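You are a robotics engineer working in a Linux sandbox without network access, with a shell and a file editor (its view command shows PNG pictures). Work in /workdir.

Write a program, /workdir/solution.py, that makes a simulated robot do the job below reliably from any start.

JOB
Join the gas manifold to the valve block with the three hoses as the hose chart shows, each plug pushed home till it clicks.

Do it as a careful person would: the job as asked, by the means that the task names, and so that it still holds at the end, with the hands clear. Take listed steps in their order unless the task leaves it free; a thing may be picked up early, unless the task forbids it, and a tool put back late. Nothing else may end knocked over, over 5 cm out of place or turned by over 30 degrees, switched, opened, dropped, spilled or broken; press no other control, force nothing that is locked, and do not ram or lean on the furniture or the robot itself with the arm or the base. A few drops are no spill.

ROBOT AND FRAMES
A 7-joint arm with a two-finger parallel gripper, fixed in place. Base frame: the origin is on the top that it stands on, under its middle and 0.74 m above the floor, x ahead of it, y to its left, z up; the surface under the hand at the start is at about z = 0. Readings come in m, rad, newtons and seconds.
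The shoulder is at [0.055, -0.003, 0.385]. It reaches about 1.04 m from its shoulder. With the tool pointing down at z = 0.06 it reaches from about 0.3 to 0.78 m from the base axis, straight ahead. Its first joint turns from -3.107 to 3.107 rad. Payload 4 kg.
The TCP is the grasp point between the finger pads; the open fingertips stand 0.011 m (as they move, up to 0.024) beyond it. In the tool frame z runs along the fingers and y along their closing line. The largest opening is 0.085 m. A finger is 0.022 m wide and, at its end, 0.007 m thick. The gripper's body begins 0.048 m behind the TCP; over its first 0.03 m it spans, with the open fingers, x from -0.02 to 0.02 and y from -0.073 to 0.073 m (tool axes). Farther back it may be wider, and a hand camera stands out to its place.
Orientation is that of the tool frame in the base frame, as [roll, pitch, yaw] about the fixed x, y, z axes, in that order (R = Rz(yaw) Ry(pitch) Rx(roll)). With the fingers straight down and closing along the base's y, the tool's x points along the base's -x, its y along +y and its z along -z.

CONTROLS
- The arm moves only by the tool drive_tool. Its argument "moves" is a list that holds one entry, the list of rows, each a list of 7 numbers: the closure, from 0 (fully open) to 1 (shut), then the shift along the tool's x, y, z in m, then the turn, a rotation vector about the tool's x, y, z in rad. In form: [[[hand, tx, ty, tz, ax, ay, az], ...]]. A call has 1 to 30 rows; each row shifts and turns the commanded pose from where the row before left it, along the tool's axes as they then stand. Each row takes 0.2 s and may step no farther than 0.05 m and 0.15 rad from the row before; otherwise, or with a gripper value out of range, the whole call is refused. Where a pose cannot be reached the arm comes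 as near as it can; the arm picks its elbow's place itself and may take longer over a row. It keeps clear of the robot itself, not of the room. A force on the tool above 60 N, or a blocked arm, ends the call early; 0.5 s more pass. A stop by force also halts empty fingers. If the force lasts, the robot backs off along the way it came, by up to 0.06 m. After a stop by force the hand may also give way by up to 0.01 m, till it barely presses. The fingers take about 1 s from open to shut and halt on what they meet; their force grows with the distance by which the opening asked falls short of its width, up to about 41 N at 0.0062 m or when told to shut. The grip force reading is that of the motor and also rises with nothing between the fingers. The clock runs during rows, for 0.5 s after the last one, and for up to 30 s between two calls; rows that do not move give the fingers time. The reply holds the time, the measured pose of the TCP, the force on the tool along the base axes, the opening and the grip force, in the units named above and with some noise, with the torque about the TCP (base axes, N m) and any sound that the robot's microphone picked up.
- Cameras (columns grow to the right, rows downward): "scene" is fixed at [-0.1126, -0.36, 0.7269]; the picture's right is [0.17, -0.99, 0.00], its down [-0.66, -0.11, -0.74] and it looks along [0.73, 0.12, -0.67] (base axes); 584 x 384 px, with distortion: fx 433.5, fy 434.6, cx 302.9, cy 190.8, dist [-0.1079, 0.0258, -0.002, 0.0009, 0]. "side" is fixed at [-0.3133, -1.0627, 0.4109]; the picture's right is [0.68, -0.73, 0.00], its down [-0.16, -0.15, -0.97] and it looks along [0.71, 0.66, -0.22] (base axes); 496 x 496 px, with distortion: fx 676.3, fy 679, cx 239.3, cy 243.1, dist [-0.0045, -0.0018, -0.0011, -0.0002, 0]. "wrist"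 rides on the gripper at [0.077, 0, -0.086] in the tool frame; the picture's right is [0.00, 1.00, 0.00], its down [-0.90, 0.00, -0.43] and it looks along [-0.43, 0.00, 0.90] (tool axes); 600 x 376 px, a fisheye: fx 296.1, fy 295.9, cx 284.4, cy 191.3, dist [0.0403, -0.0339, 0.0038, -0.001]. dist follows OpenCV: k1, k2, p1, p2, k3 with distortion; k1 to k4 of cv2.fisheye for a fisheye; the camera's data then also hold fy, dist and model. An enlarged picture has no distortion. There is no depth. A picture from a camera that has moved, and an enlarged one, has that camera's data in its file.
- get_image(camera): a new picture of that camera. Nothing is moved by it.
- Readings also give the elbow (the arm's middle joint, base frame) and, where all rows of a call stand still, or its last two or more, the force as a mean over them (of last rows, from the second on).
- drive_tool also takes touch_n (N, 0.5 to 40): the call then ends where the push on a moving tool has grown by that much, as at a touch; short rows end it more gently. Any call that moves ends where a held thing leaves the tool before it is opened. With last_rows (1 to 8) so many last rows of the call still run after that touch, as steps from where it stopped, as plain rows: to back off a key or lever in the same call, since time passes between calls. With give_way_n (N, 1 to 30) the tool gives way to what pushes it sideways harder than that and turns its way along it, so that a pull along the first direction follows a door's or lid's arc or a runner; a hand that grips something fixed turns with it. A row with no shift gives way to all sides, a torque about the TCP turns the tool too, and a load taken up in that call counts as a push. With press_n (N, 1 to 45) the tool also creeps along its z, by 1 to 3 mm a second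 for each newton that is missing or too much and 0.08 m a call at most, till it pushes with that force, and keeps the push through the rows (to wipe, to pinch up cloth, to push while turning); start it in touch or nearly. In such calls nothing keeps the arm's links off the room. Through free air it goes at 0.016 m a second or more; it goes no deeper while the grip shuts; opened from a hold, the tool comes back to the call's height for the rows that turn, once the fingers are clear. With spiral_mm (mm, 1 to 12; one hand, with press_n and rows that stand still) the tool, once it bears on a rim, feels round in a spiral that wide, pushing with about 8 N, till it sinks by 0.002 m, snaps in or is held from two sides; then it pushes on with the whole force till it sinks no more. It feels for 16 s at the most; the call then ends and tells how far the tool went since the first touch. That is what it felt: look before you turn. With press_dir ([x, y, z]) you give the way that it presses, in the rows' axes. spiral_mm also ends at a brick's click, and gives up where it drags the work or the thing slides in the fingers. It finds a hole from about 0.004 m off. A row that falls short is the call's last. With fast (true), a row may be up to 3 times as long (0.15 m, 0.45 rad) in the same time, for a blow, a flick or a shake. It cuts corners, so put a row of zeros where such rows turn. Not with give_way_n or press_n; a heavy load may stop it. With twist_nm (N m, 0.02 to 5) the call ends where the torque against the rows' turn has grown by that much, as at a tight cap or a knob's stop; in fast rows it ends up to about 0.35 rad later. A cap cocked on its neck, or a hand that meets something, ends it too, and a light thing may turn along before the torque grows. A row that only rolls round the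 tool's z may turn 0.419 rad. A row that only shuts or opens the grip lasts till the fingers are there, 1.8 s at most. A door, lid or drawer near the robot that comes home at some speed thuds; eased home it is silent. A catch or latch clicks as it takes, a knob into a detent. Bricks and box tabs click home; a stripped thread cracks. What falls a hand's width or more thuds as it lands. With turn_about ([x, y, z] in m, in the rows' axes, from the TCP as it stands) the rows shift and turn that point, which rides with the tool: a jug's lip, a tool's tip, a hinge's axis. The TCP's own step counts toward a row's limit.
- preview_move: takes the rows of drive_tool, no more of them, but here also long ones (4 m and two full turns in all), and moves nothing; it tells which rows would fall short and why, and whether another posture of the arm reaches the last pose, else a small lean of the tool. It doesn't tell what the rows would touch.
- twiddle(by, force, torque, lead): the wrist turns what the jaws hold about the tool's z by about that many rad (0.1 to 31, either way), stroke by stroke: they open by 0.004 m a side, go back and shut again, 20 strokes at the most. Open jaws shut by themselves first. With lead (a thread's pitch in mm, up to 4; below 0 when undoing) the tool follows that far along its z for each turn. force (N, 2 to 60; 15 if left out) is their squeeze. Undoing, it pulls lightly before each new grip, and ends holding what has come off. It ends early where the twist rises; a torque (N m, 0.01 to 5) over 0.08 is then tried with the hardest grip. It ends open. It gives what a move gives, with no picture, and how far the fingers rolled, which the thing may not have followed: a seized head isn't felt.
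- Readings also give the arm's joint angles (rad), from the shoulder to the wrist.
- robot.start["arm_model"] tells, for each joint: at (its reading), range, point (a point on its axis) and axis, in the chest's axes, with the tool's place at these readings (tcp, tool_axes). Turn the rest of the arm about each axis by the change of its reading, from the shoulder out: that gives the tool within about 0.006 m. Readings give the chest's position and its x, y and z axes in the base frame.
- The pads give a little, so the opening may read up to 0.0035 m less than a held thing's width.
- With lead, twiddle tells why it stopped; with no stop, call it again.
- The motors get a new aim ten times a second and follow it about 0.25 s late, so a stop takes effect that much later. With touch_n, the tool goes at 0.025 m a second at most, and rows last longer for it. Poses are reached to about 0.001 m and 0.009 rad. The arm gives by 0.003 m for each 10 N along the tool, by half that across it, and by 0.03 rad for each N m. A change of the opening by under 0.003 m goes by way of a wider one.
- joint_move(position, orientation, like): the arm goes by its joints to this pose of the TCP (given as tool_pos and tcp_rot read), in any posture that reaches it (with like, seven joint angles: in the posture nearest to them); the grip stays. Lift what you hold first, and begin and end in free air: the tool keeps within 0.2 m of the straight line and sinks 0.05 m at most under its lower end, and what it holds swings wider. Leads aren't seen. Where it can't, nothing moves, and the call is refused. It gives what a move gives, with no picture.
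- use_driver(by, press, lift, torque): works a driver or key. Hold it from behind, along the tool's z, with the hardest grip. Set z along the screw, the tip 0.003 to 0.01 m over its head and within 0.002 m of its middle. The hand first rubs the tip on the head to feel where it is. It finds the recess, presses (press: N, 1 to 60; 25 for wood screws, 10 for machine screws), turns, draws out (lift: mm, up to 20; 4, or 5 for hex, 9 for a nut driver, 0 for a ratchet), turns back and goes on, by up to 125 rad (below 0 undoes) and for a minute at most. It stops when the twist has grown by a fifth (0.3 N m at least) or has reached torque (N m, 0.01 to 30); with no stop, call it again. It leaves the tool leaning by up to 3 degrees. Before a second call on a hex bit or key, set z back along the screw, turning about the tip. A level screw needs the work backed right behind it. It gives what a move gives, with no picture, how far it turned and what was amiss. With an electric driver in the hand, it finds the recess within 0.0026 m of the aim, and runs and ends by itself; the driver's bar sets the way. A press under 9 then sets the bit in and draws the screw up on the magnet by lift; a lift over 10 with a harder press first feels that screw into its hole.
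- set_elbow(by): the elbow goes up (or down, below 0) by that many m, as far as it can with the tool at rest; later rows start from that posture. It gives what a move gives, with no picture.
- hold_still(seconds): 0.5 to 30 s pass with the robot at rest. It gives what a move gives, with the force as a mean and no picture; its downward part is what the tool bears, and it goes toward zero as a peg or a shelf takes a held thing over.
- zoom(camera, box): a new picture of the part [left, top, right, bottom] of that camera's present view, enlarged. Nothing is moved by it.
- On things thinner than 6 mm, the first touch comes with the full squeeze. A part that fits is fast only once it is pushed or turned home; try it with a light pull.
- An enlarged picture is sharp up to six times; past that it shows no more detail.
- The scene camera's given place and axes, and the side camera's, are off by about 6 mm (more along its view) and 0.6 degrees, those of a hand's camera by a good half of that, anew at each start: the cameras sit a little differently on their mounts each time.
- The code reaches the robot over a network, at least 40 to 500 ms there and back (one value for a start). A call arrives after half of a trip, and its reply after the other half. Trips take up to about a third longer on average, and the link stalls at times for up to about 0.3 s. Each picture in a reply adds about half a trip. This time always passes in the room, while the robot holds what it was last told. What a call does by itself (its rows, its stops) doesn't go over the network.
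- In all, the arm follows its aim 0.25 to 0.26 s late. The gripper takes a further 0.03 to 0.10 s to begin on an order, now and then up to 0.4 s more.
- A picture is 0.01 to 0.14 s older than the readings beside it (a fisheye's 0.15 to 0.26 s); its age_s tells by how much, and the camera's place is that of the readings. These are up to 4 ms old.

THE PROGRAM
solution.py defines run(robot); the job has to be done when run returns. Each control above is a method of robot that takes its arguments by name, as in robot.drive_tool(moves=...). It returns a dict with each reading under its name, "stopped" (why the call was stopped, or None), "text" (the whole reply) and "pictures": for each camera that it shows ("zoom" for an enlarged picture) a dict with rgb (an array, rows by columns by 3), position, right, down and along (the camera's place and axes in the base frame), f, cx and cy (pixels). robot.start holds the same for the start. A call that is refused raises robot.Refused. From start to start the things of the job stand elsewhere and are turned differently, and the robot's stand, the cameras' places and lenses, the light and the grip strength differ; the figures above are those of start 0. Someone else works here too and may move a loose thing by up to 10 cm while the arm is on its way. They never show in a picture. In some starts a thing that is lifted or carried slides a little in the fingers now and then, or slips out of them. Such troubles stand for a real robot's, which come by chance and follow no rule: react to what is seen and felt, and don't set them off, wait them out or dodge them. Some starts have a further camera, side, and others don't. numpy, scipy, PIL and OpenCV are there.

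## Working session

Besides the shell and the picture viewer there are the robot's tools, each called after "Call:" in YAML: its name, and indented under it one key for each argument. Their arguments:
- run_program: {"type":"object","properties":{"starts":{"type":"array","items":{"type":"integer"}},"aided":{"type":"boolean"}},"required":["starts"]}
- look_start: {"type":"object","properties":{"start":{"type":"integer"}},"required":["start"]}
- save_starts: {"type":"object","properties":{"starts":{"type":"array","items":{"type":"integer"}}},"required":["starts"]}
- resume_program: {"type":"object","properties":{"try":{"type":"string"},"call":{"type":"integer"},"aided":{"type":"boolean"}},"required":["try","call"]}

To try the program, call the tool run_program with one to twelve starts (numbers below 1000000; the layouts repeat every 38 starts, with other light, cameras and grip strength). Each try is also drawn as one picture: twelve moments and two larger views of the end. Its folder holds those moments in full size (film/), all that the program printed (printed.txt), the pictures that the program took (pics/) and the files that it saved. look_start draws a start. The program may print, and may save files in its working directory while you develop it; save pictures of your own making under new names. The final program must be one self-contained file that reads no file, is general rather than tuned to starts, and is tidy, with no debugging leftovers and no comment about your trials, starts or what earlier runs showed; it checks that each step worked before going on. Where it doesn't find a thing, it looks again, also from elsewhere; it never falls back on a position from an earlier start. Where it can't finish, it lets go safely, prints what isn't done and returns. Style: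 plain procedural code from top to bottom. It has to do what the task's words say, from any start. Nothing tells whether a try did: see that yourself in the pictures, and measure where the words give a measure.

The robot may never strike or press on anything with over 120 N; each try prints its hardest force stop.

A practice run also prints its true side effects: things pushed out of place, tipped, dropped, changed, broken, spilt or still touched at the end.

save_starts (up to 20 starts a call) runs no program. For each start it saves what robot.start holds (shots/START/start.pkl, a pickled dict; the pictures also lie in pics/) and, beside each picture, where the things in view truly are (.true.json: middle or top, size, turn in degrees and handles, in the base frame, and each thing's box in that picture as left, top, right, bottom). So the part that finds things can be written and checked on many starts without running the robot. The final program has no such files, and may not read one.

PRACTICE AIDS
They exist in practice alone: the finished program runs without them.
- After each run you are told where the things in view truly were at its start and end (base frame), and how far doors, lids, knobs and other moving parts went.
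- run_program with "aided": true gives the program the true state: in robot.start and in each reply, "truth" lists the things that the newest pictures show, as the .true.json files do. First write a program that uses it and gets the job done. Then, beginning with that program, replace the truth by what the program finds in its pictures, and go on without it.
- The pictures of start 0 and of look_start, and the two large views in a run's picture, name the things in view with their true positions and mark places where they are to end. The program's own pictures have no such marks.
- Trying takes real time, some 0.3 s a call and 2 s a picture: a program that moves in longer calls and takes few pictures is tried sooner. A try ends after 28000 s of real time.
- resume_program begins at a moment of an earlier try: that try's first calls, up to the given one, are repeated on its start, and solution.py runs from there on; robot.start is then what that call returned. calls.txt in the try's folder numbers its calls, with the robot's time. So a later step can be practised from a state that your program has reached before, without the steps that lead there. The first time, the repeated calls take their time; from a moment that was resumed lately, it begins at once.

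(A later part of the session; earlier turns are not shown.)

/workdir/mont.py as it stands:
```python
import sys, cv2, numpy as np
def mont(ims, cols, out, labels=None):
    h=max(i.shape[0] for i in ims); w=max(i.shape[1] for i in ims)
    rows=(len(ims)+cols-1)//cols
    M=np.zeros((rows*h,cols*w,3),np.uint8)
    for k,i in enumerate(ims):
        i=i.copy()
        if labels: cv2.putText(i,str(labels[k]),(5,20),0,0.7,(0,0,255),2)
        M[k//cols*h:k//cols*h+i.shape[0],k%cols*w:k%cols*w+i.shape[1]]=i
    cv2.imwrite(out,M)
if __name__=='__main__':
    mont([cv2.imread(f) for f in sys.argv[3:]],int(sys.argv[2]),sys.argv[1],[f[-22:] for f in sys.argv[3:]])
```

```bash
cd /workdir && cat src/b_blocks.py && cat t10.py && cat dev.py
```

```text
# ---------------------------------------------------------------- finding the ports

def green_places(arm, pictures):
    """Where the pictures show something green of the valve block's size, the likeliest first."""
    found = []
    for picture in pictures.values():
        view = as_view(picture)
        mask = cv2.morphologyEx(np.uint8(colour_maps(view["rgb"])["green"] > 0.5), cv2.MORPH_OPEN, np.ones((3, 3)))
        mask = cv2.morphologyEx(mask, cv2.MORPH_CLOSE, np.ones((7, 7)))
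        _, _, stats, middles = cv2.connectedComponentsWithStats(mask)
        for pixels, middle in zip(stats[1:, cv2.CC_STAT_AREA], middles[1:]):
            place = at_height(view, middle, 0.7 * BLOCK_HEIGHT)
            area = pixels * np.sum((place - view["eye"]) ** 2) / view["focal"].prod()
            if 0.002 < area < 0.05 and 0.3 < np.linalg.norm(place[:2]) < 0.95:
                found.append((area, place))
    return [place for _, place in sorted(found, key=lambda entry: -entry[0])]


def rings_in(view):
    """The brass rings with a dark hole: (place at the ports' height, whether on the dark green block)."""
    rings, colours = [], cv2.GaussianBlur(view["rgb"], (0, 0), 0.7)
    span = int(4 * RING_RADIUS * view["focal"][0] / (view["eye"][2] - PORT_HEIGHT))
    warmth = cv2.morphologyEx(np.log((colours[..., 0] + 8) / (colours[..., 2] + 8)), cv2.MORPH_TOPHAT, np.ones((span, span)))
    for level in (0.3, 0.5, 0.7):
        for outline in cv2.findContours(np.uint8(warmth > level), cv2.RETR_LIST, cv2.CHAIN_APPROX_NONE)[0]:
            if len(outline) < 16:
                continue
            middle, (short, long), _ = cv2.fitEllipse(outline)
            place = at_height(view, middle, PORT_HEIGHT)
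            width = long * np.linalg.norm(place - view["eye"]) / view["focal"][0]
            oval = cv2.contourArea(outline) > 0.9 * np.pi / 4 * short * long
            if oval and 1.6 < width / RING_RADIUS < 3.4:
                hole, ring, around = (np.median(sample(colours, middle + scale * (outline[:, 0] - middle))[:, 0])
                                      for scale in (0.1, 0.7, 1.4))
                if hole < 0.8 * ring and all(np.linalg.norm(place - other) > RING_RADIUS for other, _ in rings):
                    rings.append((place, around < 0.7 * ring))
    return rings


def blocks_in(view):
    """Each block with three rings in a row in this view, as [x, y, z of its middle port, heading into it]."""
    blocks, rings = {}, rings_in(view)
    for name in PORTS:
        places = [place for place, on_green in rings if on_green == (name == "valve block")]
        for left, middle, right in itertools.permutations(places, 3):
            heading = np.arctan2(right[0] - left[0], left[1] - right[1])
            if (abs(np.linalg.norm(right - left) - 2 * PORT_PITCH) < 0.012
                    and np.linalg.norm((left + right) / 2 - middle) < 0.005
                    and (middle - view["eye"]) @ ahead(heading) > 0):
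                blocks[name] = np.r_[middle, heading]
    return blocks


def search_for_blocks(arm, pictures):
    """Look at whatever is green from several sides; if that shows no ports, look all over the bench."""
    blocks = {}
    for side in (None, 0.0, 0.8, -0.8):
        if side is not None:
            place = arm["shoulder"] * [1, 1, 0] + 0.5 * ahead(side) + 0.42 * UP
            go_upright(arm, place, tool_frame(side + np.pi / 2))
            pictures = {camera: arm["robot"].get_image(camera=camera)["pictures"][camera] for camera in pictures}
        for place in green_places(arm, pictures)[:2]:
            outward = bearing(arm, place)
            for swing, back in ((0.0, 0.13), (0.45, 0.2), (-0.45, 0.06)):
                target = place - back * ahead(outward)
                go_upright(arm, *viewpoint(arm, target, outward + np.pi / 2 + swing, 0.9, 0.5, lean=0.1))
                blocks.update(blocks_in(look(arm, target, 0.56)))
                if len(blocks) == len(PORTS):
                    return blocks
    return None


def go_upright(arm, place, frame):
    """Go by the joints, high over the chart, into the posture with the elbow on top."""
    if arm["place"][2] < 0.41:
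        move(arm, (np.r_[arm["place"][:2], 0.42], arm["frame"]))
    above = np.r_[place[:2], max(place[2], 0.4)]
    posture = [bearing(arm, place), 0.4, 0.0, 1.4, 0.0, 1.3, twist(arm, place, heading_of(frame))]
    try:
        take(arm, arm["robot"].joint_move(position=above.tolist(), like=[float(angle) for angle in posture],
                                          orientation=Rotation.from_matrix(frame).as_euler("xyz").tolist()))
    except arm["robot"].Refused:
        move(arm, (above, frame))
    move(arm, (place, frame))


def ports_of(block):
    return block[:3] + np.outer([1, 0, -1], PORT_PITCH * left_of(block[3]))


def ring_pixel(view, place, heading):
    """The pixel of a ring's middle, from its outer edge as seen square on; None unless it is whole."""
    angles, radii = np.linspace(0, 2 * np.pi, 48, endpoint=False), np.linspace(0.008, 0.016, 41)
    spokes = np.outer(np.cos(angles), left_of(heading)) + np.outer(np.sin(angles), UP)
    colours = cv2.GaussianBlur(view["rgb"], (0, 0), 1.0)
    for _ in range(3):
        profiles = sample(colours, project(view, place + spokes[:, None] * radii[:, None]))
        inside, outside = np.median(profiles[:, :5], axis=1), np.median(profiles[:, -5:], axis=1)
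        contrast = (inside - outside)[:, None]
        share = np.sum((profiles - outside[:, None]) * contrast, axis=2) / (np.sum(contrast ** 2, axis=2) + 1e-6)
        edge = radii[0] + np.trapezoid(np.clip(share, 0, 1), radii, axis=1)
        terms = np.c_[np.cos(angles), np.sin(angles), np.ones(len(angles))]
        circle = np.linalg.lstsq(terms, edge, rcond=None)[0]
        place = place + circle[0] * left_of(heading) + circle[1] * UP
    whole = np.std(edge - terms @ circle) < 0.0004 and abs(circle[2] - RING_RADIUS) < 0.001
    return project(view, place) if whole else None


def measure_blocks(arm, blocks):
    """Measure both blocks from near by, and with them how the hand camera sits on its mount."""
    sightings = []
    for name, angles in (("valve block", ((0.2, 0.95), (-0.6, 0.6), (-0.2, 0.8), (0.0, 0.6))),
                         ("manifold", ((-0.5, 0.95), (0.6, 0.6), (0.2, 0.8), (0.0, 0.6)))):
        good_views = 0
        for swing, dip in angles:
            block = blocks[name]
            travel(arm, *viewpoint(arm, block[:3], block[3] + swing, dip, 0.17 + 0.055 / np.sin(dip) ** 2))
            view = look(arm, block[:3], 0.17)
            seen = blocks_in(view).get(name)
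            pixels = [] if seen is None else [ring_pixel(view, port, seen[3]) for port in ports_of(seen)]
            if pixels and all(pixel is not None for pixel in pixels):
                sightings.append((name, view, np.array(pixels)))
                good_views += 1
            if good_views == 2:
                break
        else:
            return None

    def misses(guess):
        placed = dict(zip(PORTS, guess[6:].reshape(2, 4)))
        pixels = [project(remounted(view, guess[:6]), ports_of(placed[name])) - seen for name, view, seen in sightings]
        heights = guess[[8, 12]] - PORT_HEIGHT
        return np.r_[np.ravel(pixels) / 0.4, guess[:3] / 0.004, guess[3:6] / 0.006, heights / 0.0003]

    fit = least_squares(misses, np.r_[np.zeros(6), blocks["manifold"], blocks["valve block"]], x_scale=0.001)
    open("log.txt","a").write("cal %s %s %s\n" % ((fit.x[:3] * 1000).round(1), np.degrees(fit.x[3:6]).round(2), np.sqrt(np.mean(fit.fun ** 2)).round(2)))  #DBG
    if np.sqrt(np.mean(fit.fun ** 2)) > 5:
        return None
    arm["mount"] = fit.x[:6]
    return dict(zip(PORTS, fit.x[6:].reshape(2, 4)))


def lay_out(blocks):
    """The ports with the colour that the chart gives each, and boxes (place, heading, low, high) round what stands there."""
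    colours = {name: colour for colour, names in CHART.items() for name in names}
    ports = [{"name": name, "colour": colours[name], "place": place, "heading": block[3], "home": False}
             for label, block in blocks.items() for name, place in zip(PORTS[label], ports_of(block))]
    (left, left_heading), (right, heading) = [(block[:3] * [1, 1, 0], block[3]) for block in blocks.values()]
    middle = (left + right) / 2
    boxes = [(left, left_heading, (0, -0.09, -1), (0.08, 0.09, BLOCK_HEIGHT)),
             (left, left_heading, (0.025, -0.08, -1), (0.08, 0.08, KNOB_HEIGHT)),
             (right, heading, (0, -0.145, -1), (0.08, 0.09, BLOCK_HEIGHT)),
             (right, heading, (0.03, -0.13, -1), (0.08, 0.075, KNOB_HEIGHT)),
             (right, heading, (-0.022, -0.117, -1), (0, -0.103, 0.052)),  # the vent
             (middle, heading, (0.11, -0.3, -1), (0.4, 0.3, 0.2)),  # the chart, which leans back
             (middle, heading, (0.16, -0.3, -1), (0.4, 0.3, 0.34)),
             (np.zeros(3), 0.0, (-0.13, -0.22, -1), (0.13, 0.22, 0.12))]  # the robot's stand
    return {"ports": ports, "boxes": boxes, "middle": middle, "heading": heading, "views": [], "failures": []}


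def clearance(boxes, points):
    """How far the nearest of the points is from the boxes; below zero inside one."""
    gaps = []
    for place, heading, low, high in boxes:
        local = (points - place) @ turn(heading * UP)
        gaps.append(np.maximum(low - local, local - high).max(axis=-1).min())
    return min(gaps)


def hand_clearance(bench, place, frame, opening):
    plugs = [(port["place"], port["heading"], (FERRULE_END - BODY_HALF, -BODY_RADIUS, -1), (0, BODY_RADIUS, BODY_RADIUS))
             for port in bench["ports"] if port["home"]]
    return clearance(bench["boxes"] + plugs, place + hand_points(opening) @ frame.T)


def look_from(arm, bench, target, heading, dip, distance, lean, size):
    """Go to a viewpoint, or as near to it as the blocks and the chart allow, and look."""
    place, frame = viewpoint(arm, target, heading, dip, distance, lean)
    for _ in range(20):
        if hand_clearance(bench, place, frame, OPENING) > 0.008:
            break
        place = within_reach(arm, place + 0.005 * UP - 0.01 * ahead(bench["heading"]), frame)
    travel(arm, place, frame)
    return look(arm, target, size)


from dev import *
ims=[]
for s in (3,5):
    fs=sorted(glob.glob(f'runs/011_start{s}/pics/*zoom.png'))
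    for f in fs:
        v=vw(f); R=rings_in(v); B=blocks_in(v)
        print(s,f[-12:],''.join('G' if g else 'm' for p,g in R),{k[0]:(b.round(3).tolist(),[ring_pixel(v,p,b[3]) is not None for p in ports_of(b)]) for k,b in B.items()})
        ims.append(cv2.resize(bgr(v),(400,400)))
mont(ims,5,'v/a.png')
"""Offline access to the parts under src."""
import json, glob, pickle, os, sys
import numpy as np, cv2
from mont import mont
G={}
def build(parts=None):
    return "".join(open(f).read() for f in sorted(glob.glob('/workdir/src/[a-y]_*.py')))
exec(compile(build(),'solution_parts','exec'),globals())
def pic(path):
    path=path[:-4] if path.endswith('.png') else path
    c=json.load(open(path+'.json'))
    c['rgb']=cv2.imread(path+'.png')[:,:,::-1].copy()
    return c
def vw(path,mount=np.zeros(6)):
    v=remounted(as_view(pic(path)),mount); v['maps']=colour_maps(v['rgb']); return v
def bgr(v): return np.ascontiguousarray(np.uint8(np.clip(v['rgb'],0,255))[:,:,::-1])
def addmaps(v):
    v=dict(v,rgb=np.float32(v['rgb'])); v['maps']=colour_maps(v['rgb']); return v
def hd(p): return np.arctan2(p['axes'][1,0],p['axes'][0,0])
def overlay(v,p,size=400,half_m=0.036):
    p0=project(v,p['centre']); half=half_m*v['focal'][0]/((p['centre']-v['eye'])@v['axes'][:,2]); K=size/(2*half)
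    M=np.array([[K,0,size/2-K*p0[0]],[0,K,size/2-K*p0[1]]])
    im=cv2.warpAffine(bgr(v),M,(size,size),flags=cv2.INTER_CUBIC); im=np.uint8(255*(im/255)**0.7)
    pieces=visible_edges((v['eye']-p['centre'])@p['axes'])
    q=project(v,p['centre']+pieces@p['axes'].T)@M[:,:2].T+M[:,2]
    cv2.polylines(im,list(np.int32(q*16)),False,(0,0,255),1,cv2.LINE_AA,4)
    return im
```

```bash
cd /workdir && cat src/c_plugs.py src/d_plan.py
```

```text
# ---------------------------------------------------------------- finding the plugs

def likeness(view, colour, guesses):
    """How much the view looks like a level plug at each guess [x, y, heading], from 0 to 1."""
    x, y, cos, sin = guesses[:, :1], guesses[:, 1:2], np.cos(guesses[:, 2:]), np.sin(guesses[:, 2:])

    def seen(name, along_mm, across_mm):
        along, across = grid(along_mm, across_mm).T / 1000
        points = np.broadcast_arrays(x + cos * along - sin * across, y + sin * along + cos * across, RESTING_HEIGHT)
        return sample(view["maps"][name], project(view, np.stack(points, axis=-1))).mean(axis=1)

    body = seen(colour, (-10, -5, 0, 5, 10), (-7.5, 0, 7.5))
    beside = (seen(colour, (-9, 0, 9), (-15, 15)) + seen(colour, (-23, 23), (-10, 10))) / 2
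    nose = np.minimum(1, 2 * seen("brass", (19, 22, 25), (-1.5, 1.5)))
    ferrule = np.minimum(1, 1.5 * seen("brass", (-16, -20), (-3, 0, 3)))
    hose = seen(colour, (-28, -33, -38), (0,))
    beyond = seen(colour, (33, 38), (-2, 2))
    return body ** 2 * (1 - beside) * (0.2 + 0.4 * nose + 0.4 * ferrule) * (0.6 + 0.4 * hose) * (1 - 0.4 * beyond)


def plugs_in(view, colour, around, radius):
    """The plugs of a colour that lie within a radius of a place, the clearest first."""
    steps = np.arange(-radius, radius, 0.003)
    cells = np.c_[around[:2] + grid(steps, steps), np.full(len(steps) ** 2, RESTING_HEIGHT)]
    tinted, brass = (sample(view["maps"][name], project(view, cells)).reshape(len(steps), -1) for name in (colour, "brass"))
    hopeful = (cv2.blur(tinted, (5, 5)) > 0.6) & (cv2.dilate(brass, np.ones((15, 15))) > 0.4)
    guesses = np.array([[x, y, heading] for x, y, _ in cells[hopeful.ravel()] for heading in np.arange(0, 6.28, 0.175)])
    plugs = []
    scores = likeness(view, colour, guesses) if len(guesses) else np.zeros(1)
    while scores.max() > 0.12:
        near = guesses[scores.argmax()] + grid(*[np.linspace(-0.003, 0.003, 7)] * 2, np.linspace(-0.2, 0.2, 11))
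        fine = likeness(view, colour, near)
        x, y, heading = np.average(near, axis=0, weights=(fine / fine.max()) ** 40)
        plugs.append({"colour": colour, "centre": np.array([x, y, RESTING_HEIGHT]), "axes": turn(heading * UP),
                      "likeness": fine.max()})
        scores[np.linalg.norm(guesses[:, :2] - [x, y], axis=1) < 0.02] = 0
    return [plug for plug in plugs if plug["likeness"] > 0.2]


def inside_plug(points):
    """Whether points, in the plug's own axes, are within it or its hose."""
    along, across, up = np.moveaxis(points, -1, 0)
    corner = np.maximum(abs(up) / 0.866, abs(across) + abs(up) * 0.577)
    radius = np.interp(along, [FERRULE_END - 1e-4, FERRULE_END, -BODY_HALF, BODY_HALF, NOSE_END, NOSE_END + 1e-4],
                       [HOSE_RADIUS, *FERRULE_RADII[::-1], NOSE_RADIUS, NOSE_RADIUS, 0])
    return ((abs(along) < BODY_HALF) & (corner < BODY_RADIUS - 0.0002)) | (np.hypot(across, up) < radius - 0.0003)


def visible_edges(eye):
    """Short pieces of the plug's edges and outline that show from the eye, all in the plug's axes."""
    def circle(along, radius, count):
        angles = np.linspace(0, 2 * np.pi, count + 1)
        return np.c_[np.full(count + 1, along), radius * np.cos(angles), radius * np.sin(angles)]

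    back, front = circle(-BODY_HALF, BODY_RADIUS, 6), circle(BODY_HALF, BODY_RADIUS, 6)
    side = np.array([0, -eye[2], eye[1]]) / np.hypot(eye[1], eye[2])
    lines = list(zip(back[1:], front[1:]))
    for rim in (back, front, circle(-BODY_HALF, FERRULE_RADII[0], 18), circle(FERRULE_END, FERRULE_RADII[1], 12)):
        lines += zip(rim, rim[1:])
    tip = circle(NOSE_END - 0.0006, NOSE_RADIUS - 0.0003, 18)
    lines += [(first, second) for first, second in zip(tip, tip[1:]) if (first + second)[1:] @ eye[1:] > 0] * 2
    for way in (side, -side):
        lines += [([-BODY_HALF, 0, 0] + FERRULE_RADII[0] * way, [FERRULE_END, 0, 0] + FERRULE_RADII[1] * way),
                  ([BODY_HALF, 0, 0] + NOSE_RADIUS * way, [NOSE_END - 0.001, 0, 0] + NOSE_RADIUS * way)]
    pieces = []
    for first, second in lines:
        marks = np.linspace(first, second, 2 + int(np.linalg.norm(second - first) / 0.0016))
        pieces += zip(marks, marks[1:])
    pieces = np.array(pieces)
    middles = pieces.mean(axis=1, keepdims=True)
    hidden = inside_plug(middles + np.linspace(0.001, 0.04, 60)[:, None] * eye / np.linalg.norm(eye)).any(axis=1)
    return pieces[~hidden]


def edge_maps(view, pixel_size):
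    """The edges of a picture by direction, faint ones counting nearly as much as strong ones."""
    shades = cv2.GaussianBlur(np.log(view["rgb"] + 20), (0, 0), max(0.8, 0.00025 / pixel_size))
    down, right = np.gradient(shades, pixel_size, axis=(0, 1))
    tensor = np.stack([np.sum(first * second, axis=2) for first, second in ((right, right), (right, down), (down, down))], -1)
    strength = np.sqrt(tensor[..., :1] + tensor[..., 2:]) + 1e-6
    return np.float32(tensor / (strength * (strength + 150)))


def fitted(view, plug, spread):
    """The plug moved till its edges lie on the picture's; spread is its likely shift and turn in its own axes."""
    pixel_size = ((plug["centre"] - view["eye"]) @ view["axes"][:, 2]) / view["focal"][0]
    edges, chance = edge_maps(view, pixel_size), np.random.default_rng(0)
    change, scatter = np.zeros(6), np.diag(np.square(spread))
    for blur in (0.0012, 0.0009, 0.0006, 0.0004, 0.0003, 0.0002, 0.0001, 0.0001):
        centre, axes = plug["centre"] + plug["axes"] @ change[:3], plug["axes"] @ turn(change[3:])
        pieces = visible_edges((view["eye"] - centre) @ axes)
        run_x, run_y = np.diff(project(view, centre + pieces @ axes.T), axis=1)[:, 0].T
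        across = np.c_[run_y ** 2 - run_x ** 2, -4 * run_x * run_y, run_x ** 2 - run_y ** 2] / np.hypot(run_x, run_y)[:, None]
        tries = chance.multivariate_normal(change, scatter, 1200)
        points = tries[:, None, :3] + pieces.mean(axis=1) @ turn(tries[:, 3:]).transpose(0, 2, 1)
        found = sample(cv2.GaussianBlur(edges, (0, 0), blur / pixel_size), project(view, plug["centre"] + points @ plug["axes"].T))
        scores = np.maximum(0, np.sum(found * across, axis=2)).sum(axis=1) / np.hypot(run_x, run_y).sum()
        best = tries[np.argsort(0.004 * np.sum((tries / spread) ** 2, axis=1) - scores / scores.max())[:60]]
        change, scatter = best.mean(axis=0), 1.5 * np.cov(best.T)
    return dict(plug, centre=plug["centre"] + plug["axes"] @ change[:3], axes=plug["axes"] @ turn(change[3:]), fit=scores.max())


def fitted_any_roll(view, plug, spread):
    rolled = [dict(plug, axes=plug["axes"] @ turn([roll, 0, 0])) for roll in np.radians([0, 15, 30, -15])]
    return max((fitted(view, guess, spread) for guess in rolled), key=lambda found: found["fit"])


def open_ports(bench, colour):
    return [port for port in bench["ports"] if port["colour"] == colour and not port["home"]]


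def loose_plugs_in(bench, view, colour, around, radius):
    """The plugs in a view, without what is only a block or a plug that is already home."""
    at_home = [at_height(view, project(view, port["place"] - BODY_HALF * ahead(port["heading"])), RESTING_HEIGHT)
               for port in bench["ports"] if port["home"] and port["colour"] == colour]
    return [plug for plug in plugs_in(view, colour, around, radius)
            if clearance(bench["boxes"][:4], np.linspace(plug["centre"], view["eye"], 60)) > 0
            and all(np.linalg.norm(plug["centre"] - place) > 0.02 for place in at_home)]


def survey(arm, bench):
    """Look over the bench, from further places while some are missing, for the plugs that are still loose."""
    heading, seen = bench["heading"], []
    bench["views"] = []
    set_opening(arm, OPENING)
    nearer = 1 if (arm["place"] - bench["middle"]) @ left_of(heading) > 0 else -1
    for aside, out in ((0.13 * nearer, 0.14), (-0.13 * nearer, 0.14), (0, 0.06), (0.3, 0.02), (0, 0.3), (-0.3, 0.05)):
        target = bench["middle"] + aside * left_of(heading) - out * ahead(heading)
        view = look_from(arm, bench, target, heading, 1.52, 0.38, -0.3, 0.47)
        bench["views"].append(view)
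        plugs = []
        for colour in CHART:
            for plug in loose_plugs_in(bench, view, colour, target, 0.33):
                seen.append(dict(plug, view=view, merit=plug["likeness"] - np.linalg.norm((plug["centre"] - view["eye"])[:2])))
            apart = []
            for plug in sorted(seen, key=lambda plug: -plug["merit"]):
                if plug["colour"] == colour and all(np.linalg.norm(plug["centre"] - other["centre"]) > 0.024 for other in apart):
                    apart.append(plug)
            plugs += apart[:len(open_ports(bench, colour))]
        if len(bench["views"]) > 1 and sum(plug["likeness"] > 0.5 for plug in plugs) == sum(not port["home"] for port in bench["ports"]):
            break
    return plugs


def look_down(arm, bench, plug):
    set_opening(arm, OPENING)
    return look_from(arm, bench, plug["centre"] - 0.02 * plug["axes"][:, 0], pointing(plug), np.pi / 2 + 0.08, 0.25, -0.3, 0.22)


def look_closely(arm, bench, plug):
    """The plug as seen from straight above, with that view; None if it isn't there."""
    view = look_down(arm, bench, plug)
    for guess in loose_plugs_in(bench, view, plug["colour"], plug["centre"], 0.025)[:1]:
        found = max((fitted_any_roll(view, dict(guess, axes=guess["axes"] @ turn(end * UP)), (0.002, 0.0015, 0.0005, 0.08, 0.04, 0.06))
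                     for end in (0, np.pi)), key=lambda found: found["fit"])
        dbg("close", view, found)  #DBG
        if found["fit"] > 0.4:
            return dict(found, view=view)
    return None


def hose_behind(plug, length=0.15):
    """Places along the hose from the plug on, each with the heading toward the plug."""
    view, heading = plug["view"], pointing(plug)
    place, places = plug["centre"] + FERRULE_END * ahead(heading) - 0.003 * UP, []
    ridge = cv2.GaussianBlur(view["maps"][plug["colour"]], (0, 0), 0.002 * view["focal"][0] / view["eye"][2])
    while 0.006 * len(places) < length:
        bends = np.linspace(-0.3, 0.3, 25)
        rays = place - ahead(heading + bends)[:, None] * np.linspace(0.004, 0.028, 7)[:, None]
        scores = sample(ridge, project(view, rays)).mean(axis=1) - 0.1 * abs(bends)
        if scores.max() < 0.35:
            break
        heading += bends[scores.argmax()]
        place = place - 0.006 * ahead(heading)
        places.append((place, heading))
    return places


def hidden_end(arm, bench, colour, plugs):
    """Follow a hose from its known end to where it goes out of sight; a stand-in for the plug that must be there."""
    known = [plug for plug in plugs if plug["colour"] == colour]
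    known += [{"colour": colour, "centre": port["place"] - BODY_HALF * ahead(port["heading"]), "axes": turn(port["heading"] * UP)}
              for port in bench["ports"] if port["colour"] == colour and port["home"]]
    if len(known) != 1:
        return None
    set_opening(arm, OPENING)
    target = (bench["middle"] + known[0]["centre"] * [1, 1, 0]) / 2 - 0.13 * ahead(bench["heading"])
    view = look_from(arm, bench, target, bench["heading"], np.pi / 2, 0.46, -0.4, 0.7)
    ferrule = at_height(view, project(view, known[0]["centre"] + FERRULE_END * known[0]["axes"][:, 0]), RESTING_HEIGHT)
    course = hose_behind(dict(known[0], centre=ferrule - FERRULE_END * known[0]["axes"][:, 0], view=view), 0.45)
    course = list(itertools.takewhile(lambda entry: clearance(bench["boxes"], entry[0][None]) > 0.01, course[10:]))
    dbg("course %d" % len(course), view, course=course)  #DBG
    if len(course) < 12:
        return None
    place, heading = course[-3]
    stand_in = {"colour": colour, "centre": place + FERRULE_END * ahead(heading), "axes": turn((heading + np.pi) * UP)}
    return dict(stand_in, view=look_down(arm, bench, stand_in))


# ---------------------------------------------------------------- choosing what to take, and how

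def grip_at(spot, heading, lean, roll, opening, floor):
    """The grip with the pads on either side of a spot and the fingertips this far over the bench."""
    frame = tool_frame(heading, lean, roll)
    height = floor - (hand_points(opening) @ frame.T)[:, 2].min()
    return {"place": spot + frame[:, 2] * (height - spot[2]) / frame[2, 2], "frame": frame, "opening": opening, "spot": spot}


def in_the_way(plug):
    """Where the plug's view shows hoses and plugs other than this end of this hose."""
    view, centre, nose = plug["view"], plug["centre"], plug["axes"][:, 0]
    scale = view["focal"][0] / ((centre - view["eye"]) @ view["axes"][:, 2])
    masks = {colour: np.uint8(view["maps"][colour] > 0.5) for colour in CHART}
    for colour, line, radius in ((plug["colour"], centre + np.outer((-0.008, 0.008), nose), 0.012),
                                 (plug["colour"], [centre] + [place for place, _ in hose_behind(plug)], 0.0045),
                                 ("yellow", centre + np.outer((-0.02, -0.016), nose), 0.007),
                                 ("yellow", centre + np.outer((0.016, 0.024), nose), 0.0055)):
        cv2.polylines(masks[colour], [np.int32(project(view, line))], False, 0, int(2 * radius * scale))
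    disc = cv2.getStructuringElement(cv2.MORPH_ELLIPSE, (int(0.002 * scale) * 2 + 1,) * 2)
    return np.float32(np.max([cv2.morphologyEx(mask, cv2.MORPH_OPEN, disc) for mask in masks.values()], axis=0))


def crowding(view, mask, grip):
    """How much of a mask lies where the fingers come down, and how much just beside that."""
    heading, outside = heading_of(grip["frame"]), grip["opening"] / 2 + 0.008
    along, across = grid(np.linspace(-0.013, 0.013, 14), np.linspace(-outside - 0.012, outside + 0.012, 51)).T
    taken = sample(mask, project(view, grip["spot"] + np.outer(along, ahead(heading)) + np.outer(across, left_of(heading))))
    return taken[abs(across) <= outside].mean(), taken[abs(across) > outside].mean()


def usable(arm, bench, grip):
    return (reaches(arm, grip["place"], grip["frame"])
            and hand_clearance(bench, grip["place"], grip["frame"], grip["opening"]) > 0.002)


def grip_for_plugging(arm, bench, plug):
    """The best grip on the plug's body that leaves its nose free, with its cost; None if there is none."""
    heading, grips = pointing(plug), []
    hand_heading = within_twist(arm, plug["centre"], heading)
    if abs(hand_heading - heading) > 0.25 or twist(arm, plug["centre"], hand_heading) > 1.3:
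        return None
    mask = in_the_way(plug)
    for (opening, aside), back, lean, roll in itertools.product(((0.036, 0), (0.027, 0), (0.032, 0.0025), (0.032, -0.0025)),
                                                                (0.0045, 0.01), (LEAN, 0.35), (0, 0.08, -0.08)):
        spot = plug["centre"] - back * ahead(heading) + aside * left_of(heading)
        grip = grip_at(spot, hand_heading, lean, roll, opening + 0.03 * abs(hand_heading - heading), 0.0013)
        if usable(arm, bench, grip):
            under, beside = crowding(plug["view"], mask, grip)
            cost = 20 * under + 0.5 * beside + 5 * (0.036 - opening) + 10 * (back - 0.0045) + 0.5 * (lean - LEAN) + 1.5 * abs(roll)
            if under < 0.025:
                grips.append(dict(grip, cost=cost))
    return min(grips, key=lambda grip: grip["cost"], default=None)


def failures_near(bench, place, distance):
    return sum(np.linalg.norm((place - other)[:2]) < distance for other in bench["failures"])


def grip_for_shifting(arm, bench, plug):
    """The best grip on the hose behind a plug that cannot be taken where it lies; None if there is none."""
    mask, grips = in_the_way(plug), []
    for index, (spot, heading) in list(enumerate(hose_behind(plug)))[2:-2]:
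        for end, opening, lean, roll in itertools.product((0, np.pi), (0.022, 0.014), (0, 0.12, -0.12), (0, 0.12, -0.12)):
            grip = grip_at(spot, heading + end, lean, roll, opening, 0.0004)
            swing = twist(arm, spot, heading + end) + wrap(bench["heading"] - heading)
            if usable(arm, bench, grip):
                under, beside = crowding(plug["view"], mask, grip)
                cost = (10 * under + 0.5 * beside + 0.03 * index + 10 * (0.022 - opening) + abs(lean) + 2 * abs(roll)
                        + 0.02 * end + max(0, abs(swing) - TWIST_LIMIT) + failures_near(bench, spot, 0.012))
                grips.append(dict(grip, cost=cost))
    return min(grips, key=lambda grip: grip["cost"], default=None)


def room_at(bench, places):
    """How far each place is from the nearest hose in the last survey."""
    steps = np.arange(-0.5, 0.5, 0.002)
    cells = bench["middle"] + np.stack(np.broadcast_arrays(steps, steps[:, None], RESTING_HEIGHT), axis=-1)
    taken = np.any([sample(view["maps"][colour], project(view, cells)) > 0.5 for view in bench["views"] for colour in CHART], axis=0)
    taken = cv2.morphologyEx(np.uint8(taken), cv2.MORPH_OPEN, np.ones((2, 2)))
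    return sample(0.002 * cv2.distanceTransform(1 - taken, cv2.DIST_L2, 3), ((places - bench["middle"])[..., :2] - steps[0]) / 0.002)


def clear_pose(arm, bench, plug):
    """The hand's pose that sets the plug it has hold of down in the open, where it is easy to take."""
    aside, out, swing = grid(np.arange(-0.3, 0.31, 0.015), np.arange(0.07, 0.25, 0.015), (-0.6, -0.3, 0, 0.3, 0.6, 1.0)).T
    centres = bench["middle"] + np.outer(aside, left_of(bench["heading"])) - np.outer(out, ahead(bench["heading"]))
    headings = bench["heading"] + swing
    room = room_at(bench, centres[:, None] + ahead(headings)[:, None] * np.array([[0.012], [-0.006], [-0.024]])).min(axis=1)
    costs = (np.linalg.norm((centres - plug["centre"])[:, :2], axis=1) + 12 * np.maximum(0, 0.045 - room)
             + 0.03 * abs(swing) + 0.03 * abs(wrap(headings - pointing(plug))))
    for port in bench["ports"]:
        if port["home"] and port["colour"] == plug["colour"]:
            costs += 10 * np.maximum(0, np.linalg.norm(centres - port["place"], axis=1) - 0.3)
    for index in np.argsort(costs):
        rotation = turn((headings[index] - pointing(plug)) * UP)
        frame, place = rotation @ arm["frame"], centres[index] + rotation @ (arm["place"] - plug["centre"])
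        place[2] = 0.001 - (hand_points(0.02) @ frame.T)[:, 2].min()
        later = grip_at(centres[index], headings[index], LEAN, 0, 0.036, 0.0013)
        if (reaches(arm, place, frame) and hand_clearance(bench, place, frame, 0.036) > 0.005
                and REACH[0] + 0.02 < stretch(arm, later["place"], later["frame"]) < REACH[1] - 0.02):
            return place, frame
    return arm["place"], arm["frame"]


def port_for(bench, plug, plugs):
    """The left plug of a hose goes to the manifold and the right one to the valve block, unless one is home."""
    ports = open_ports(bench, plug["colour"])
    others = [other["centre"] for other in plugs if other["colour"] == plug["colour"] and other is not plug] + [bench["middle"]]
    return ports[0 if (plug["centre"] - others[0]) @ left_of(bench["heading"]) > 0 else -1]


def drawback(arm, bench, plug, plugs):
    """What speaks against taking this plug next: a poor grip, a long drag, or a hose laid over other plugs."""
    port = port_for(bench, plug, plugs)
    grip = grip_for_plugging(arm, bench, plug)
    cost = (grip["cost"] if grip else 3.0) + failures_near(bench, plug["centre"], 0.012)
    ends = [(other["centre"], pointing(other)) for other in plugs if other["colour"] == plug["colour"] and other is not plug]
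    if ends:
        cost += 0.3 + 2 * np.linalg.norm(port["place"] - plug["centre"])
    ends += [(other["place"], other["heading"]) for other in bench["ports"] if other["colour"] == plug["colour"] and other is not port]
    share = np.linspace(0, 1, 60)[:, None]
    course = [port["place"], port["place"] - 0.26 * ahead(port["heading"]), ends[0][0] - 0.24 * ahead(ends[0][1]), ends[0][0]]
    while len(course) > 1:
        course = [first + share * (second - first) for first, second in zip(course, course[1:])]
    for other in plugs:
        if other is not plug:
            part = course[0][:20] if other["colour"] == plug["colour"] else course[0]
            cost += 1.2 * ramp(np.linalg.norm((part - other["centre"])[:, :2], axis=1).min(), 0.045, 0.025)
    return cost
```

```bash
cd /workdir && cat src/e_act.py src/f_run.py src/z_dbg.py
```

```text
# ---------------------------------------------------------------- taking, carrying and plugging in

def to_tool(arm, plug):
    return dict(plug, centre=(plug["centre"] - arm["place"]) @ arm["frame"], axes=arm["frame"].T @ plug["axes"])


def to_base(arm, hold):
    return dict(hold, centre=arm["place"] + arm["frame"] @ hold["centre"], axes=arm["frame"] @ hold["axes"])


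def holds_plug(arm):
    return 0.016 < arm["now"]["finger_gap"] < 0.0222


def raised(arm, place, frame, height):
    return within_reach(arm, np.r_[place[:2], max(height, place[2])], frame), frame


def let_go(arm):
    """Open a little and go straight up."""
    work_fingers(arm, min(arm["now"]["finger_gap"] + 0.012, 0.04))
    move(arm, raised(arm, arm["place"], arm["frame"], arm["place"][2] + 0.03), touch_n=15)
    move(arm, raised(arm, arm["place"], arm["frame"], TRAVEL_HEIGHT), pace=0.02)


def hover(arm, grip):
    set_opening(arm, grip["opening"])
    pose = raised(arm, grip["place"], grip["frame"], grip["place"][2] + 0.065)
    travel(arm, *pose)
    trim(arm, *pose, tolerance=0.0015)


def come_down(arm, grip):
    """Lower the open fingers by feel; False if they meet something on the way."""
    above = grip["place"] + 0.022 * UP
    if move(arm, (above, grip["frame"]), touch_n=6):
        trim(arm, above, grip["frame"])
        if move(arm, (grip["place"], grip["frame"]), touch_n=6):
            trim(arm, grip["place"], grip["frame"])
    return arm["place"][2] - grip["place"][2] < 0.002


def shut_on(arm, plug):
    """Grip the plug's body; its pose in the tool's axes, or None if the fingers hold something else."""
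    work_fingers(arm, 0)
    if not holds_plug(arm):
        return None
    hold = to_tool(arm, plug)
    nose = hold["axes"][:, 0] * [1, 0, 1] / np.hypot(*hold["axes"][::2, 0])
    return dict(hold, centre=hold["centre"] * [1, 0, 1], axes=np.column_stack([nose, [0, 1, 0], np.cross(nose, [0, 1, 0])]))


def pick_up(arm, plug, grip):
    """Take the plug, after a last look that it still lies there."""
    hover(arm, grip)
    view = look(arm, plug["centre"], 0.1)
    seen = fitted(view, plug, (0.003, 0.002, 0.0015, 0.08, 0.05, 0.04))
    dbg("hover", view, seen)  #DBG
    if seen["fit"] < 0.4 or np.linalg.norm(seen["centre"] - plug["centre"]) > 0.006:
        return None
    grip = dict(grip, place=grip["place"] + (seen["centre"] - plug["centre"]) * [1, 1, 0])
    return shut_on(arm, seen) if come_down(arm, grip) else None


def carry(arm, bench, place, frame):
    """Bring what is held to a pose, low but over the plugs that are home; a snag or a loss ends it."""
    outward = -ahead(bench["heading"])
    for height, out in ((CARRY_HEIGHT, 0.0), (CARRY_HEIGHT, 0.06), (TRAVEL_HEIGHT + 0.02, 0.0)):
        start, end = raised(arm, arm["place"], arm["frame"], height), raised(arm, place, frame, height)
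        poses = [start] + [raised(arm, start[0] + out * outward, start[1], height)] * (out > 0) + [end]
        (here, axes), room = start, 1.0
        for step in [step for pair in zip(poses, poses[1:]) for step in steps_between(arm, *pair, 0.01)]:
            here, axes = here + axes @ step[:3], axes @ turn(step[3:])
            nose = here + axes @ [-0.045, 0, 0.02]
            room = min(room, hand_clearance(bench, here, axes, 0.02), clearance(bench["boxes"], nose[None]))
        if room > 0.002:
            break
    return move(arm, *poses, (place, frame), touch_n=12)


def lined_up(arm, hold, port, distance):
    """The tool's pose with the held plug on the port's axis and its centre this far out, rolled as reach demands."""
    lean = np.arctan2(hold["axes"][2, 0], -hold["axes"][0, 0])
    for roll in sorted(np.linspace(-0.45, 0.45, 31), key=abs):
        frame = tool_frame(port["heading"], lean, roll)
        home = port["place"] - frame @ hold["centre"]
        if all(REACH[0] + 0.02 < stretch(arm, home - out * ahead(port["heading"]), frame) < REACH[1] - 0.02 for out in (0.01, 0.06)):
            break
    return home - distance * ahead(port["heading"]), frame


def checked_hold(arm, hold):
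    """How the plug sits in the fingers now; None if it isn't seen there."""
    expected = to_base(arm, hold)
    view = look(arm, expected["centre"], 0.075)
    seen = fitted_any_roll(view, to_base(arm, hold), (0.004, 0.0005, 0.004, 0.08, 0.15, 0.015))
    dbg("hand", view, seen, expected)  #DBG
    if seen["fit"] < 0.45:
        return None
    # One picture tells the distance poorly, so a small change along the line of sight doesn't count.
    sight = (seen["centre"] - view["eye"]) / np.linalg.norm(seen["centre"] - view["eye"])
    doubt = np.clip((seen["centre"] - to_base(arm, hold)["centre"]) @ sight, -0.002, 0.002)
    return to_tool(arm, dict(seen, centre=seen["centre"] - doubt * sight))


def stands_out(plug, port):
    """How far a plug on the port's axis is from being home."""
    return (port["place"] - plug["centre"]) @ ahead(port["heading"]) - BODY_HALF


def push(arm, port, spiral):
    """Feel for the hole and push; True if the plug clicks."""
    arm["heard"] = ""
    way = arm["frame"].T @ ahead(port["heading"])
    drive(arm, [np.zeros(6)] * 5, press_n=25, press_dir=way.tolist(), spiral_mm=spiral)
    return "snap" in arm["heard"] or "click" in arm["heard"]


def plug_at(arm, bench, port):
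    """The plug that sticks in a port, as seen from in front; None if the port is empty."""
    body = port["place"] - 0.02 * ahead(port["heading"])
    view = look_from(arm, bench, body, port["heading"], 1.15, 0.21, -0.03, 0.1)
    guesses = [{"colour": port["colour"], "centre": port["place"] - (BODY_HALF + out) * ahead(port["heading"]),
                "axes": turn(port["heading"] * UP)} for out in (0.0, 0.008)]
    plug = max((fitted_any_roll(view, guess, (0.003, 0.0008, 0.0004, 0.08, 0.03, 0.02)) for guess in guesses), key=lambda found: found["fit"])
    spots = plug["centre"] + grid((-0.008, -0.004, 0), (-0.004, 0, 0.004), (0.008,)) @ turn(port["heading"] * UP).T
    tint = sample(view["maps"][port["colour"]], project(view, spots)).mean()
    dbg("port tint %.2f out %.1f" % (tint, 1000 * stands_out(plug, port)), view, plug)  #DBG
    return plug if plug["fit"] > 0.4 and tint > 0.4 else None


def push_again(arm, bench, port):
    """Take a fresh grip on a plug that sticks in its port and push it on; True if it is home then."""
    plug = plug_at(arm, bench, port)
    if plug is None:
        return False
    level = tool_frame(port["heading"], 0.3)
    hold = {"centre": level.T @ (0.011 * ahead(port["heading"]) - 0.012 * UP), "axes": level.T @ turn(port["heading"] * UP)}
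    place, frame = lined_up(arm, hold, port, BODY_HALF + stands_out(plug, port))
    grip = {"place": place, "frame": frame, "opening": 0.034}
    hover(arm, grip)
    clicked = come_down(arm, grip) and shut_on(arm, plug) is not None and push(arm, port, 1)
    let_go(arm)
    return clicked


def plug_in(arm, bench, hold, port):
    """Carry the held plug to its port and push it home. True once it has clicked; the hand may still hold it if not."""
    if not carry(arm, bench, *lined_up(arm, hold, port, 0.058)):
        return False
    for spiral in (4, 6, 8):
        hold = checked_hold(arm, hold) if holds_plug(arm) else None
        if hold is None:
            return False
        ready = lined_up(arm, hold, port, NOSE_END + 0.004)
        if hand_clearance(bench, *lined_up(arm, hold, port, BODY_HALF + 0.006), 0.02) < 0:
            return False
        if move(arm, lined_up(arm, hold, port, 0.045), ready, touch_n=6):
            trim(arm, *ready, tolerance=0.0006)
        if not holds_plug(arm):
            return False
        clicked = push(arm, port, spiral)
        left_over = stands_out(to_base(arm, hold), port)
        dbg("push %s clicked %s left %.1f: %s" % (port["name"], clicked, 1000 * left_over, arm["now"]["stopped"]))  #DBG
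        if clicked or (left_over < 0.008 and stands_out(to_base(arm, checked_hold(arm, hold) or hold), port) < 0.009):
            let_go(arm)
            return clicked or push_again(arm, bench, port)
        move(arm, (arm["place"] - 0.028 * ahead(port["heading"]), arm["frame"]), touch_n=20)
    return False


def set_down(arm, bench, plug):
    """Lay what is held in the open, trailing its hose, and let go."""
    place, frame = clear_pose(arm, bench, plug)
    nose = frame @ arm["frame"].T @ plug["axes"][:, 0] * [1, 1, 0]
    if carry(arm, bench, place + 0.015 * nose + 0.02 * UP, frame):
        move(arm, (place, frame), touch_n=5)
    elif arm["now"]["finger_gap"] > 0.002 and hand_clearance(bench, np.r_[arm["place"][:2], 0.03], arm["frame"], 0.036) > 0:
        move(arm, (np.r_[arm["place"][:2], 0.03], arm["frame"]), touch_n=5)
    let_go(arm)


def shift(arm, bench, plug):
    """Draw a plug that cannot be taken out into the open by its hose. False if the hose cannot be taken either."""
    grip = grip_for_shifting(arm, bench, plug)
    if grip is None:
        return False
    dbg("shift cost %.2f" % grip["cost"], plug["view"], plug, grip=grip)  #DBG
    bench["failures"].append(grip["spot"])
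    hover(arm, grip)
    if come_down(arm, grip) and 0.003 < work_fingers(arm, 0.002) < 0.009:
        hold = to_tool(arm, plug)
        back = grip["spot"] - plug["centre"]
        drawn = within_reach(arm, arm["place"] + 0.04 * back / np.linalg.norm(back) + 0.015 * UP, arm["frame"])
        if hand_clearance(bench, drawn, arm["frame"], 0.01) > 0.002:
            move(arm, (drawn, arm["frame"]), touch_n=10)
        set_down(arm, bench, to_base(arm, hold))
    else:
        dbg("hose not taken %s %s" % (arm["place"] - grip["place"], arm["now"]["finger_gap"]))  #DBG
        let_go(arm)
    return True


def next_step(arm, bench):
    """Plug in the handiest loose plug or, if none can be taken, shift one. False if nothing could be tried."""
    plugs, awkward = survey(arm, bench), []
    dbg_survey(arm, bench, plugs)  #DBG
    for rough in sorted(plugs, key=lambda plug: drawback(arm, bench, plug, plugs)):
        plug = look_closely(arm, bench, rough)
        if plug is None:
            continue
        grip = grip_for_plugging(arm, bench, plug)
        if grip is None or failures_near(bench, plug["centre"], 0.012) > 1:
            awkward.append(plug)
            continue
        port = port_for(bench, rough, plugs)
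        dbg("take %s to %s cost %.2f open %.3f" % (plug["colour"], port["name"], grip["cost"], grip["opening"]), plug["view"], plug, grip=grip)  #DBG
        hold = pick_up(arm, plug, grip)
        port["home"] = hold is not None and plug_in(arm, bench, hold, port)
        if not port["home"]:
            dbg("failed: hold %s gap %s stopped %s" % (hold is not None, arm["now"]["finger_gap"], arm["now"]["stopped"]))  #DBG
            bench["failures"].append(plug["centre"])
            if hold is not None and arm["grip"] == 1 and holds_plug(arm):
                set_down(arm, bench, to_base(arm, hold))
            else:
                let_go(arm)
        return True
    if any(shift(arm, bench, plug) for plug in sorted(awkward, key=lambda plug: failures_near(bench, plug["centre"], 0.1))):
        return True
    for colour in CHART:
        stand_in = hidden_end(arm, bench, colour, awkward) if open_ports(bench, colour) else None
        if stand_in and shift(arm, bench, stand_in):
            return True
    return False


def check_ports(arm, bench):
    """See which plugs are home, pushing on any that stand out."""
    set_opening(arm, 0.06)
    for port in bench["ports"]:
        plug = plug_at(arm, bench, port)
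        if plug is None:
            port["home"] = False
        elif not port["home"] or stands_out(plug, port) > 0.0025:
            port["home"] = push_again(arm, bench, port)


# ---------------------------------------------------------------- the job

def wake(robot):
    """The arm's state, which every step reads and keeps up to date."""
    start = robot.start
    arm = {"robot": robot, "grip": 0.0, "heard": "", "mount": np.zeros(6),
           "shoulder": np.array(start["chest position"]) + np.array(start["arm_model"]["point"][1])}
    take(arm, start)
    lens = as_view(start["pictures"]["wrist"])
    arm["lens"] = dict(lens, axes=arm["frame"].T @ lens["axes"])
    return arm


def run(robot):
    arm = wake(robot)
    DBG["arm"] = arm  #DBG
    blocks = search_for_blocks(arm, robot.start["pictures"])
    blocks = blocks and measure_blocks(arm, blocks)
    if blocks is None:
        print("Not done: the ports of the manifold and the valve block were not found, so no hose is joined.")
        return
    bench = lay_out(blocks)
    DBG["bench"] = bench  #DBG

    idle = 0
    for _ in range(20):
        idle = 0 if next_step(arm, bench) else idle + 1
        if idle or all(port["home"] for port in bench["ports"]):
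            check_ports(arm, bench)
        if idle > 2 or all(port["home"] for port in bench["ports"]):
            break

    travel(arm, *raised(arm, bench["middle"] - 0.15 * ahead(bench["heading"]), tool_frame(bench["heading"]), 0.28))
    missing = [f"{port['colour']} hose to {port['name']}" for port in bench["ports"] if not port["home"]]
    print("Not done: " + ", ".join(missing) + "." if missing else "All six plugs are home.")
    dbg_end()  #DBG


import pickle, time
DBG={"n":0,"log":[],"ims":[]}
def _uv(p):
    b=DBG["bench"]; d=p-b["middle"]; return -d@left_of(b["heading"]), -d@ahead(b["heading"])
def dbg(tag,view=None,plug=None,expected=None,grip=None,course=None):
    arm=DBG["arm"]; line="%.0f %s"%(arm["now"]["time_s"],tag)
    if plug is not None:
        line+=" %s uv(%.3f %.3f) h%.0f fit %.2f"%(plug["colour"],*_uv(plug["centre"]),np.degrees(wrap(pointing(plug)-DBG["bench"]["heading"])),plug.get("fit",0))
    if expected is not None:
        e=(plug["centre"]-expected["centre"])@expected["axes"]*1000
        r=np.degrees(Rotation.from_matrix(expected["axes"].T@plug["axes"]).as_rotvec())
        line+=" d(%.1f %.1f %.1f) r(%.0f %.0f %.0f) gap %.4f"%(*e,*r,arm["now"]["finger_gap"])
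    if view is not None:
        DBG["n"]+=1; line+=" #%d"%DBG["n"]
        im=np.ascontiguousarray(np.uint8(view["rgb"])[:,:,::-1])
        if plug is not None:
            pieces=visible_edges((view["eye"]-plug["centre"])@plug["axes"])
            cv2.polylines(im,list(np.int32(project(view,plug["centre"]+pieces@plug["axes"].T)*16)),False,(0,0,255),1,cv2.LINE_AA,4)
        for p,_ in course or []: cv2.circle(im,tuple(np.int32(project(view,p)).tolist()),2,(0,255,0),-1)
        if grip is not None:
            for s in (1,-1):
                q=np.array([[x,s*y,FINGERTIP] for x,y in ((-.011,grip["opening"]/2),(.011,grip["opening"]/2),(.011,grip["opening"]/2+.008),(-.011,grip["opening"]/2+.008))])
                cv2.polylines(im,[np.int32(project(view,grip["place"]+q@grip["frame"].T))],True,(0,255,0),1)
        cv2.putText(im,"%d %s"%(DBG["n"],tag[:28]),(5,24),0,0.8,(0,0,255),2)
        cv2.imwrite("d%03d.jpg"%DBG["n"],im)
        slim=lambda d: None if d is None else {k:v for k,v in d.items() if k not in("view","maps","rgb")}
        DBG["log"].append((DBG["n"],tag,slim(view),slim(plug),slim(expected),slim(grip),arm["now"]["time_s"]))
    DBG.setdefault("lines",[]).append(line)
    open("log.txt","a").write(line+"\n")
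def dbg_survey(arm,bench,plugs):
    us,vs=np.meshgrid(np.arange(-0.4,0.4,0.001),np.arange(-0.1,0.4,0.001))
    cells=bench["middle"]-us[...,None]*left_of(bench["heading"])-vs[...,None]*ahead(bench["heading"])+0.009*UP
    im=np.zeros(us.shape+(3,),np.uint8); best=np.full(us.shape,9.0)
    for v in bench["views"]:
        px=project(v,cells); d=np.linalg.norm((cells-v["eye"])[...,:2],axis=-1)
        ok=(px>0).all(-1)&(px<599).all(-1)&(d<best); im[ok]=sample(v["rgb"],px)[ok][:,::-1]; best[ok]=d[ok]
    words=[]
    for p in plugs:
        u,v=_uv(p["centre"]); t=_uv(p["centre"]+0.035*p["axes"][:,0]); P=lambda u,v:(int((u+.4)*1000),int((v+.1)*1000))
        cv2.arrowedLine(im,P(u,v),P(*t),(0,0,255),1); c=drawback(arm,bench,p,plugs)
        cv2.putText(im,"%.1f"%c,P(u+.012,v),0,0.5,(0,0,255),1)
        words.append("%s(%.2f %.2f) l%.2f c%.1f"%(p["colour"][:3],u,v,p["likeness"],c))
    DBG["ims"].append(im); cv2.imwrite("s%02d.jpg"%len(DBG["ims"]),im)
    DBG["log"].append((0,"survey",[{k:x for k,x in v.items() if k not in("maps","rgb")} for v in bench["views"]],[p["home"] for p in bench["ports"]],arm["now"]["time_s"]))
    pickle.dump((DBG["log"],{k:v for k,v in bench.items() if k!="views"},{k:v for k,v in arm.items() if k in("mount","shoulder")}),open("data.pkl","wb"))
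    dbg("survey %d (%d views) "%(len(DBG["ims"]),len(bench["views"]))+" ".join(words))
def dbg_end():
    L=DBG["lines"]; c=lambda w:sum(w in l for l in L)
    print("takes",c(" take "),"failed",c("failed"),"shifts",c(" shift "),"pushes",c(" push "),"surveys",c(" survey "))
```

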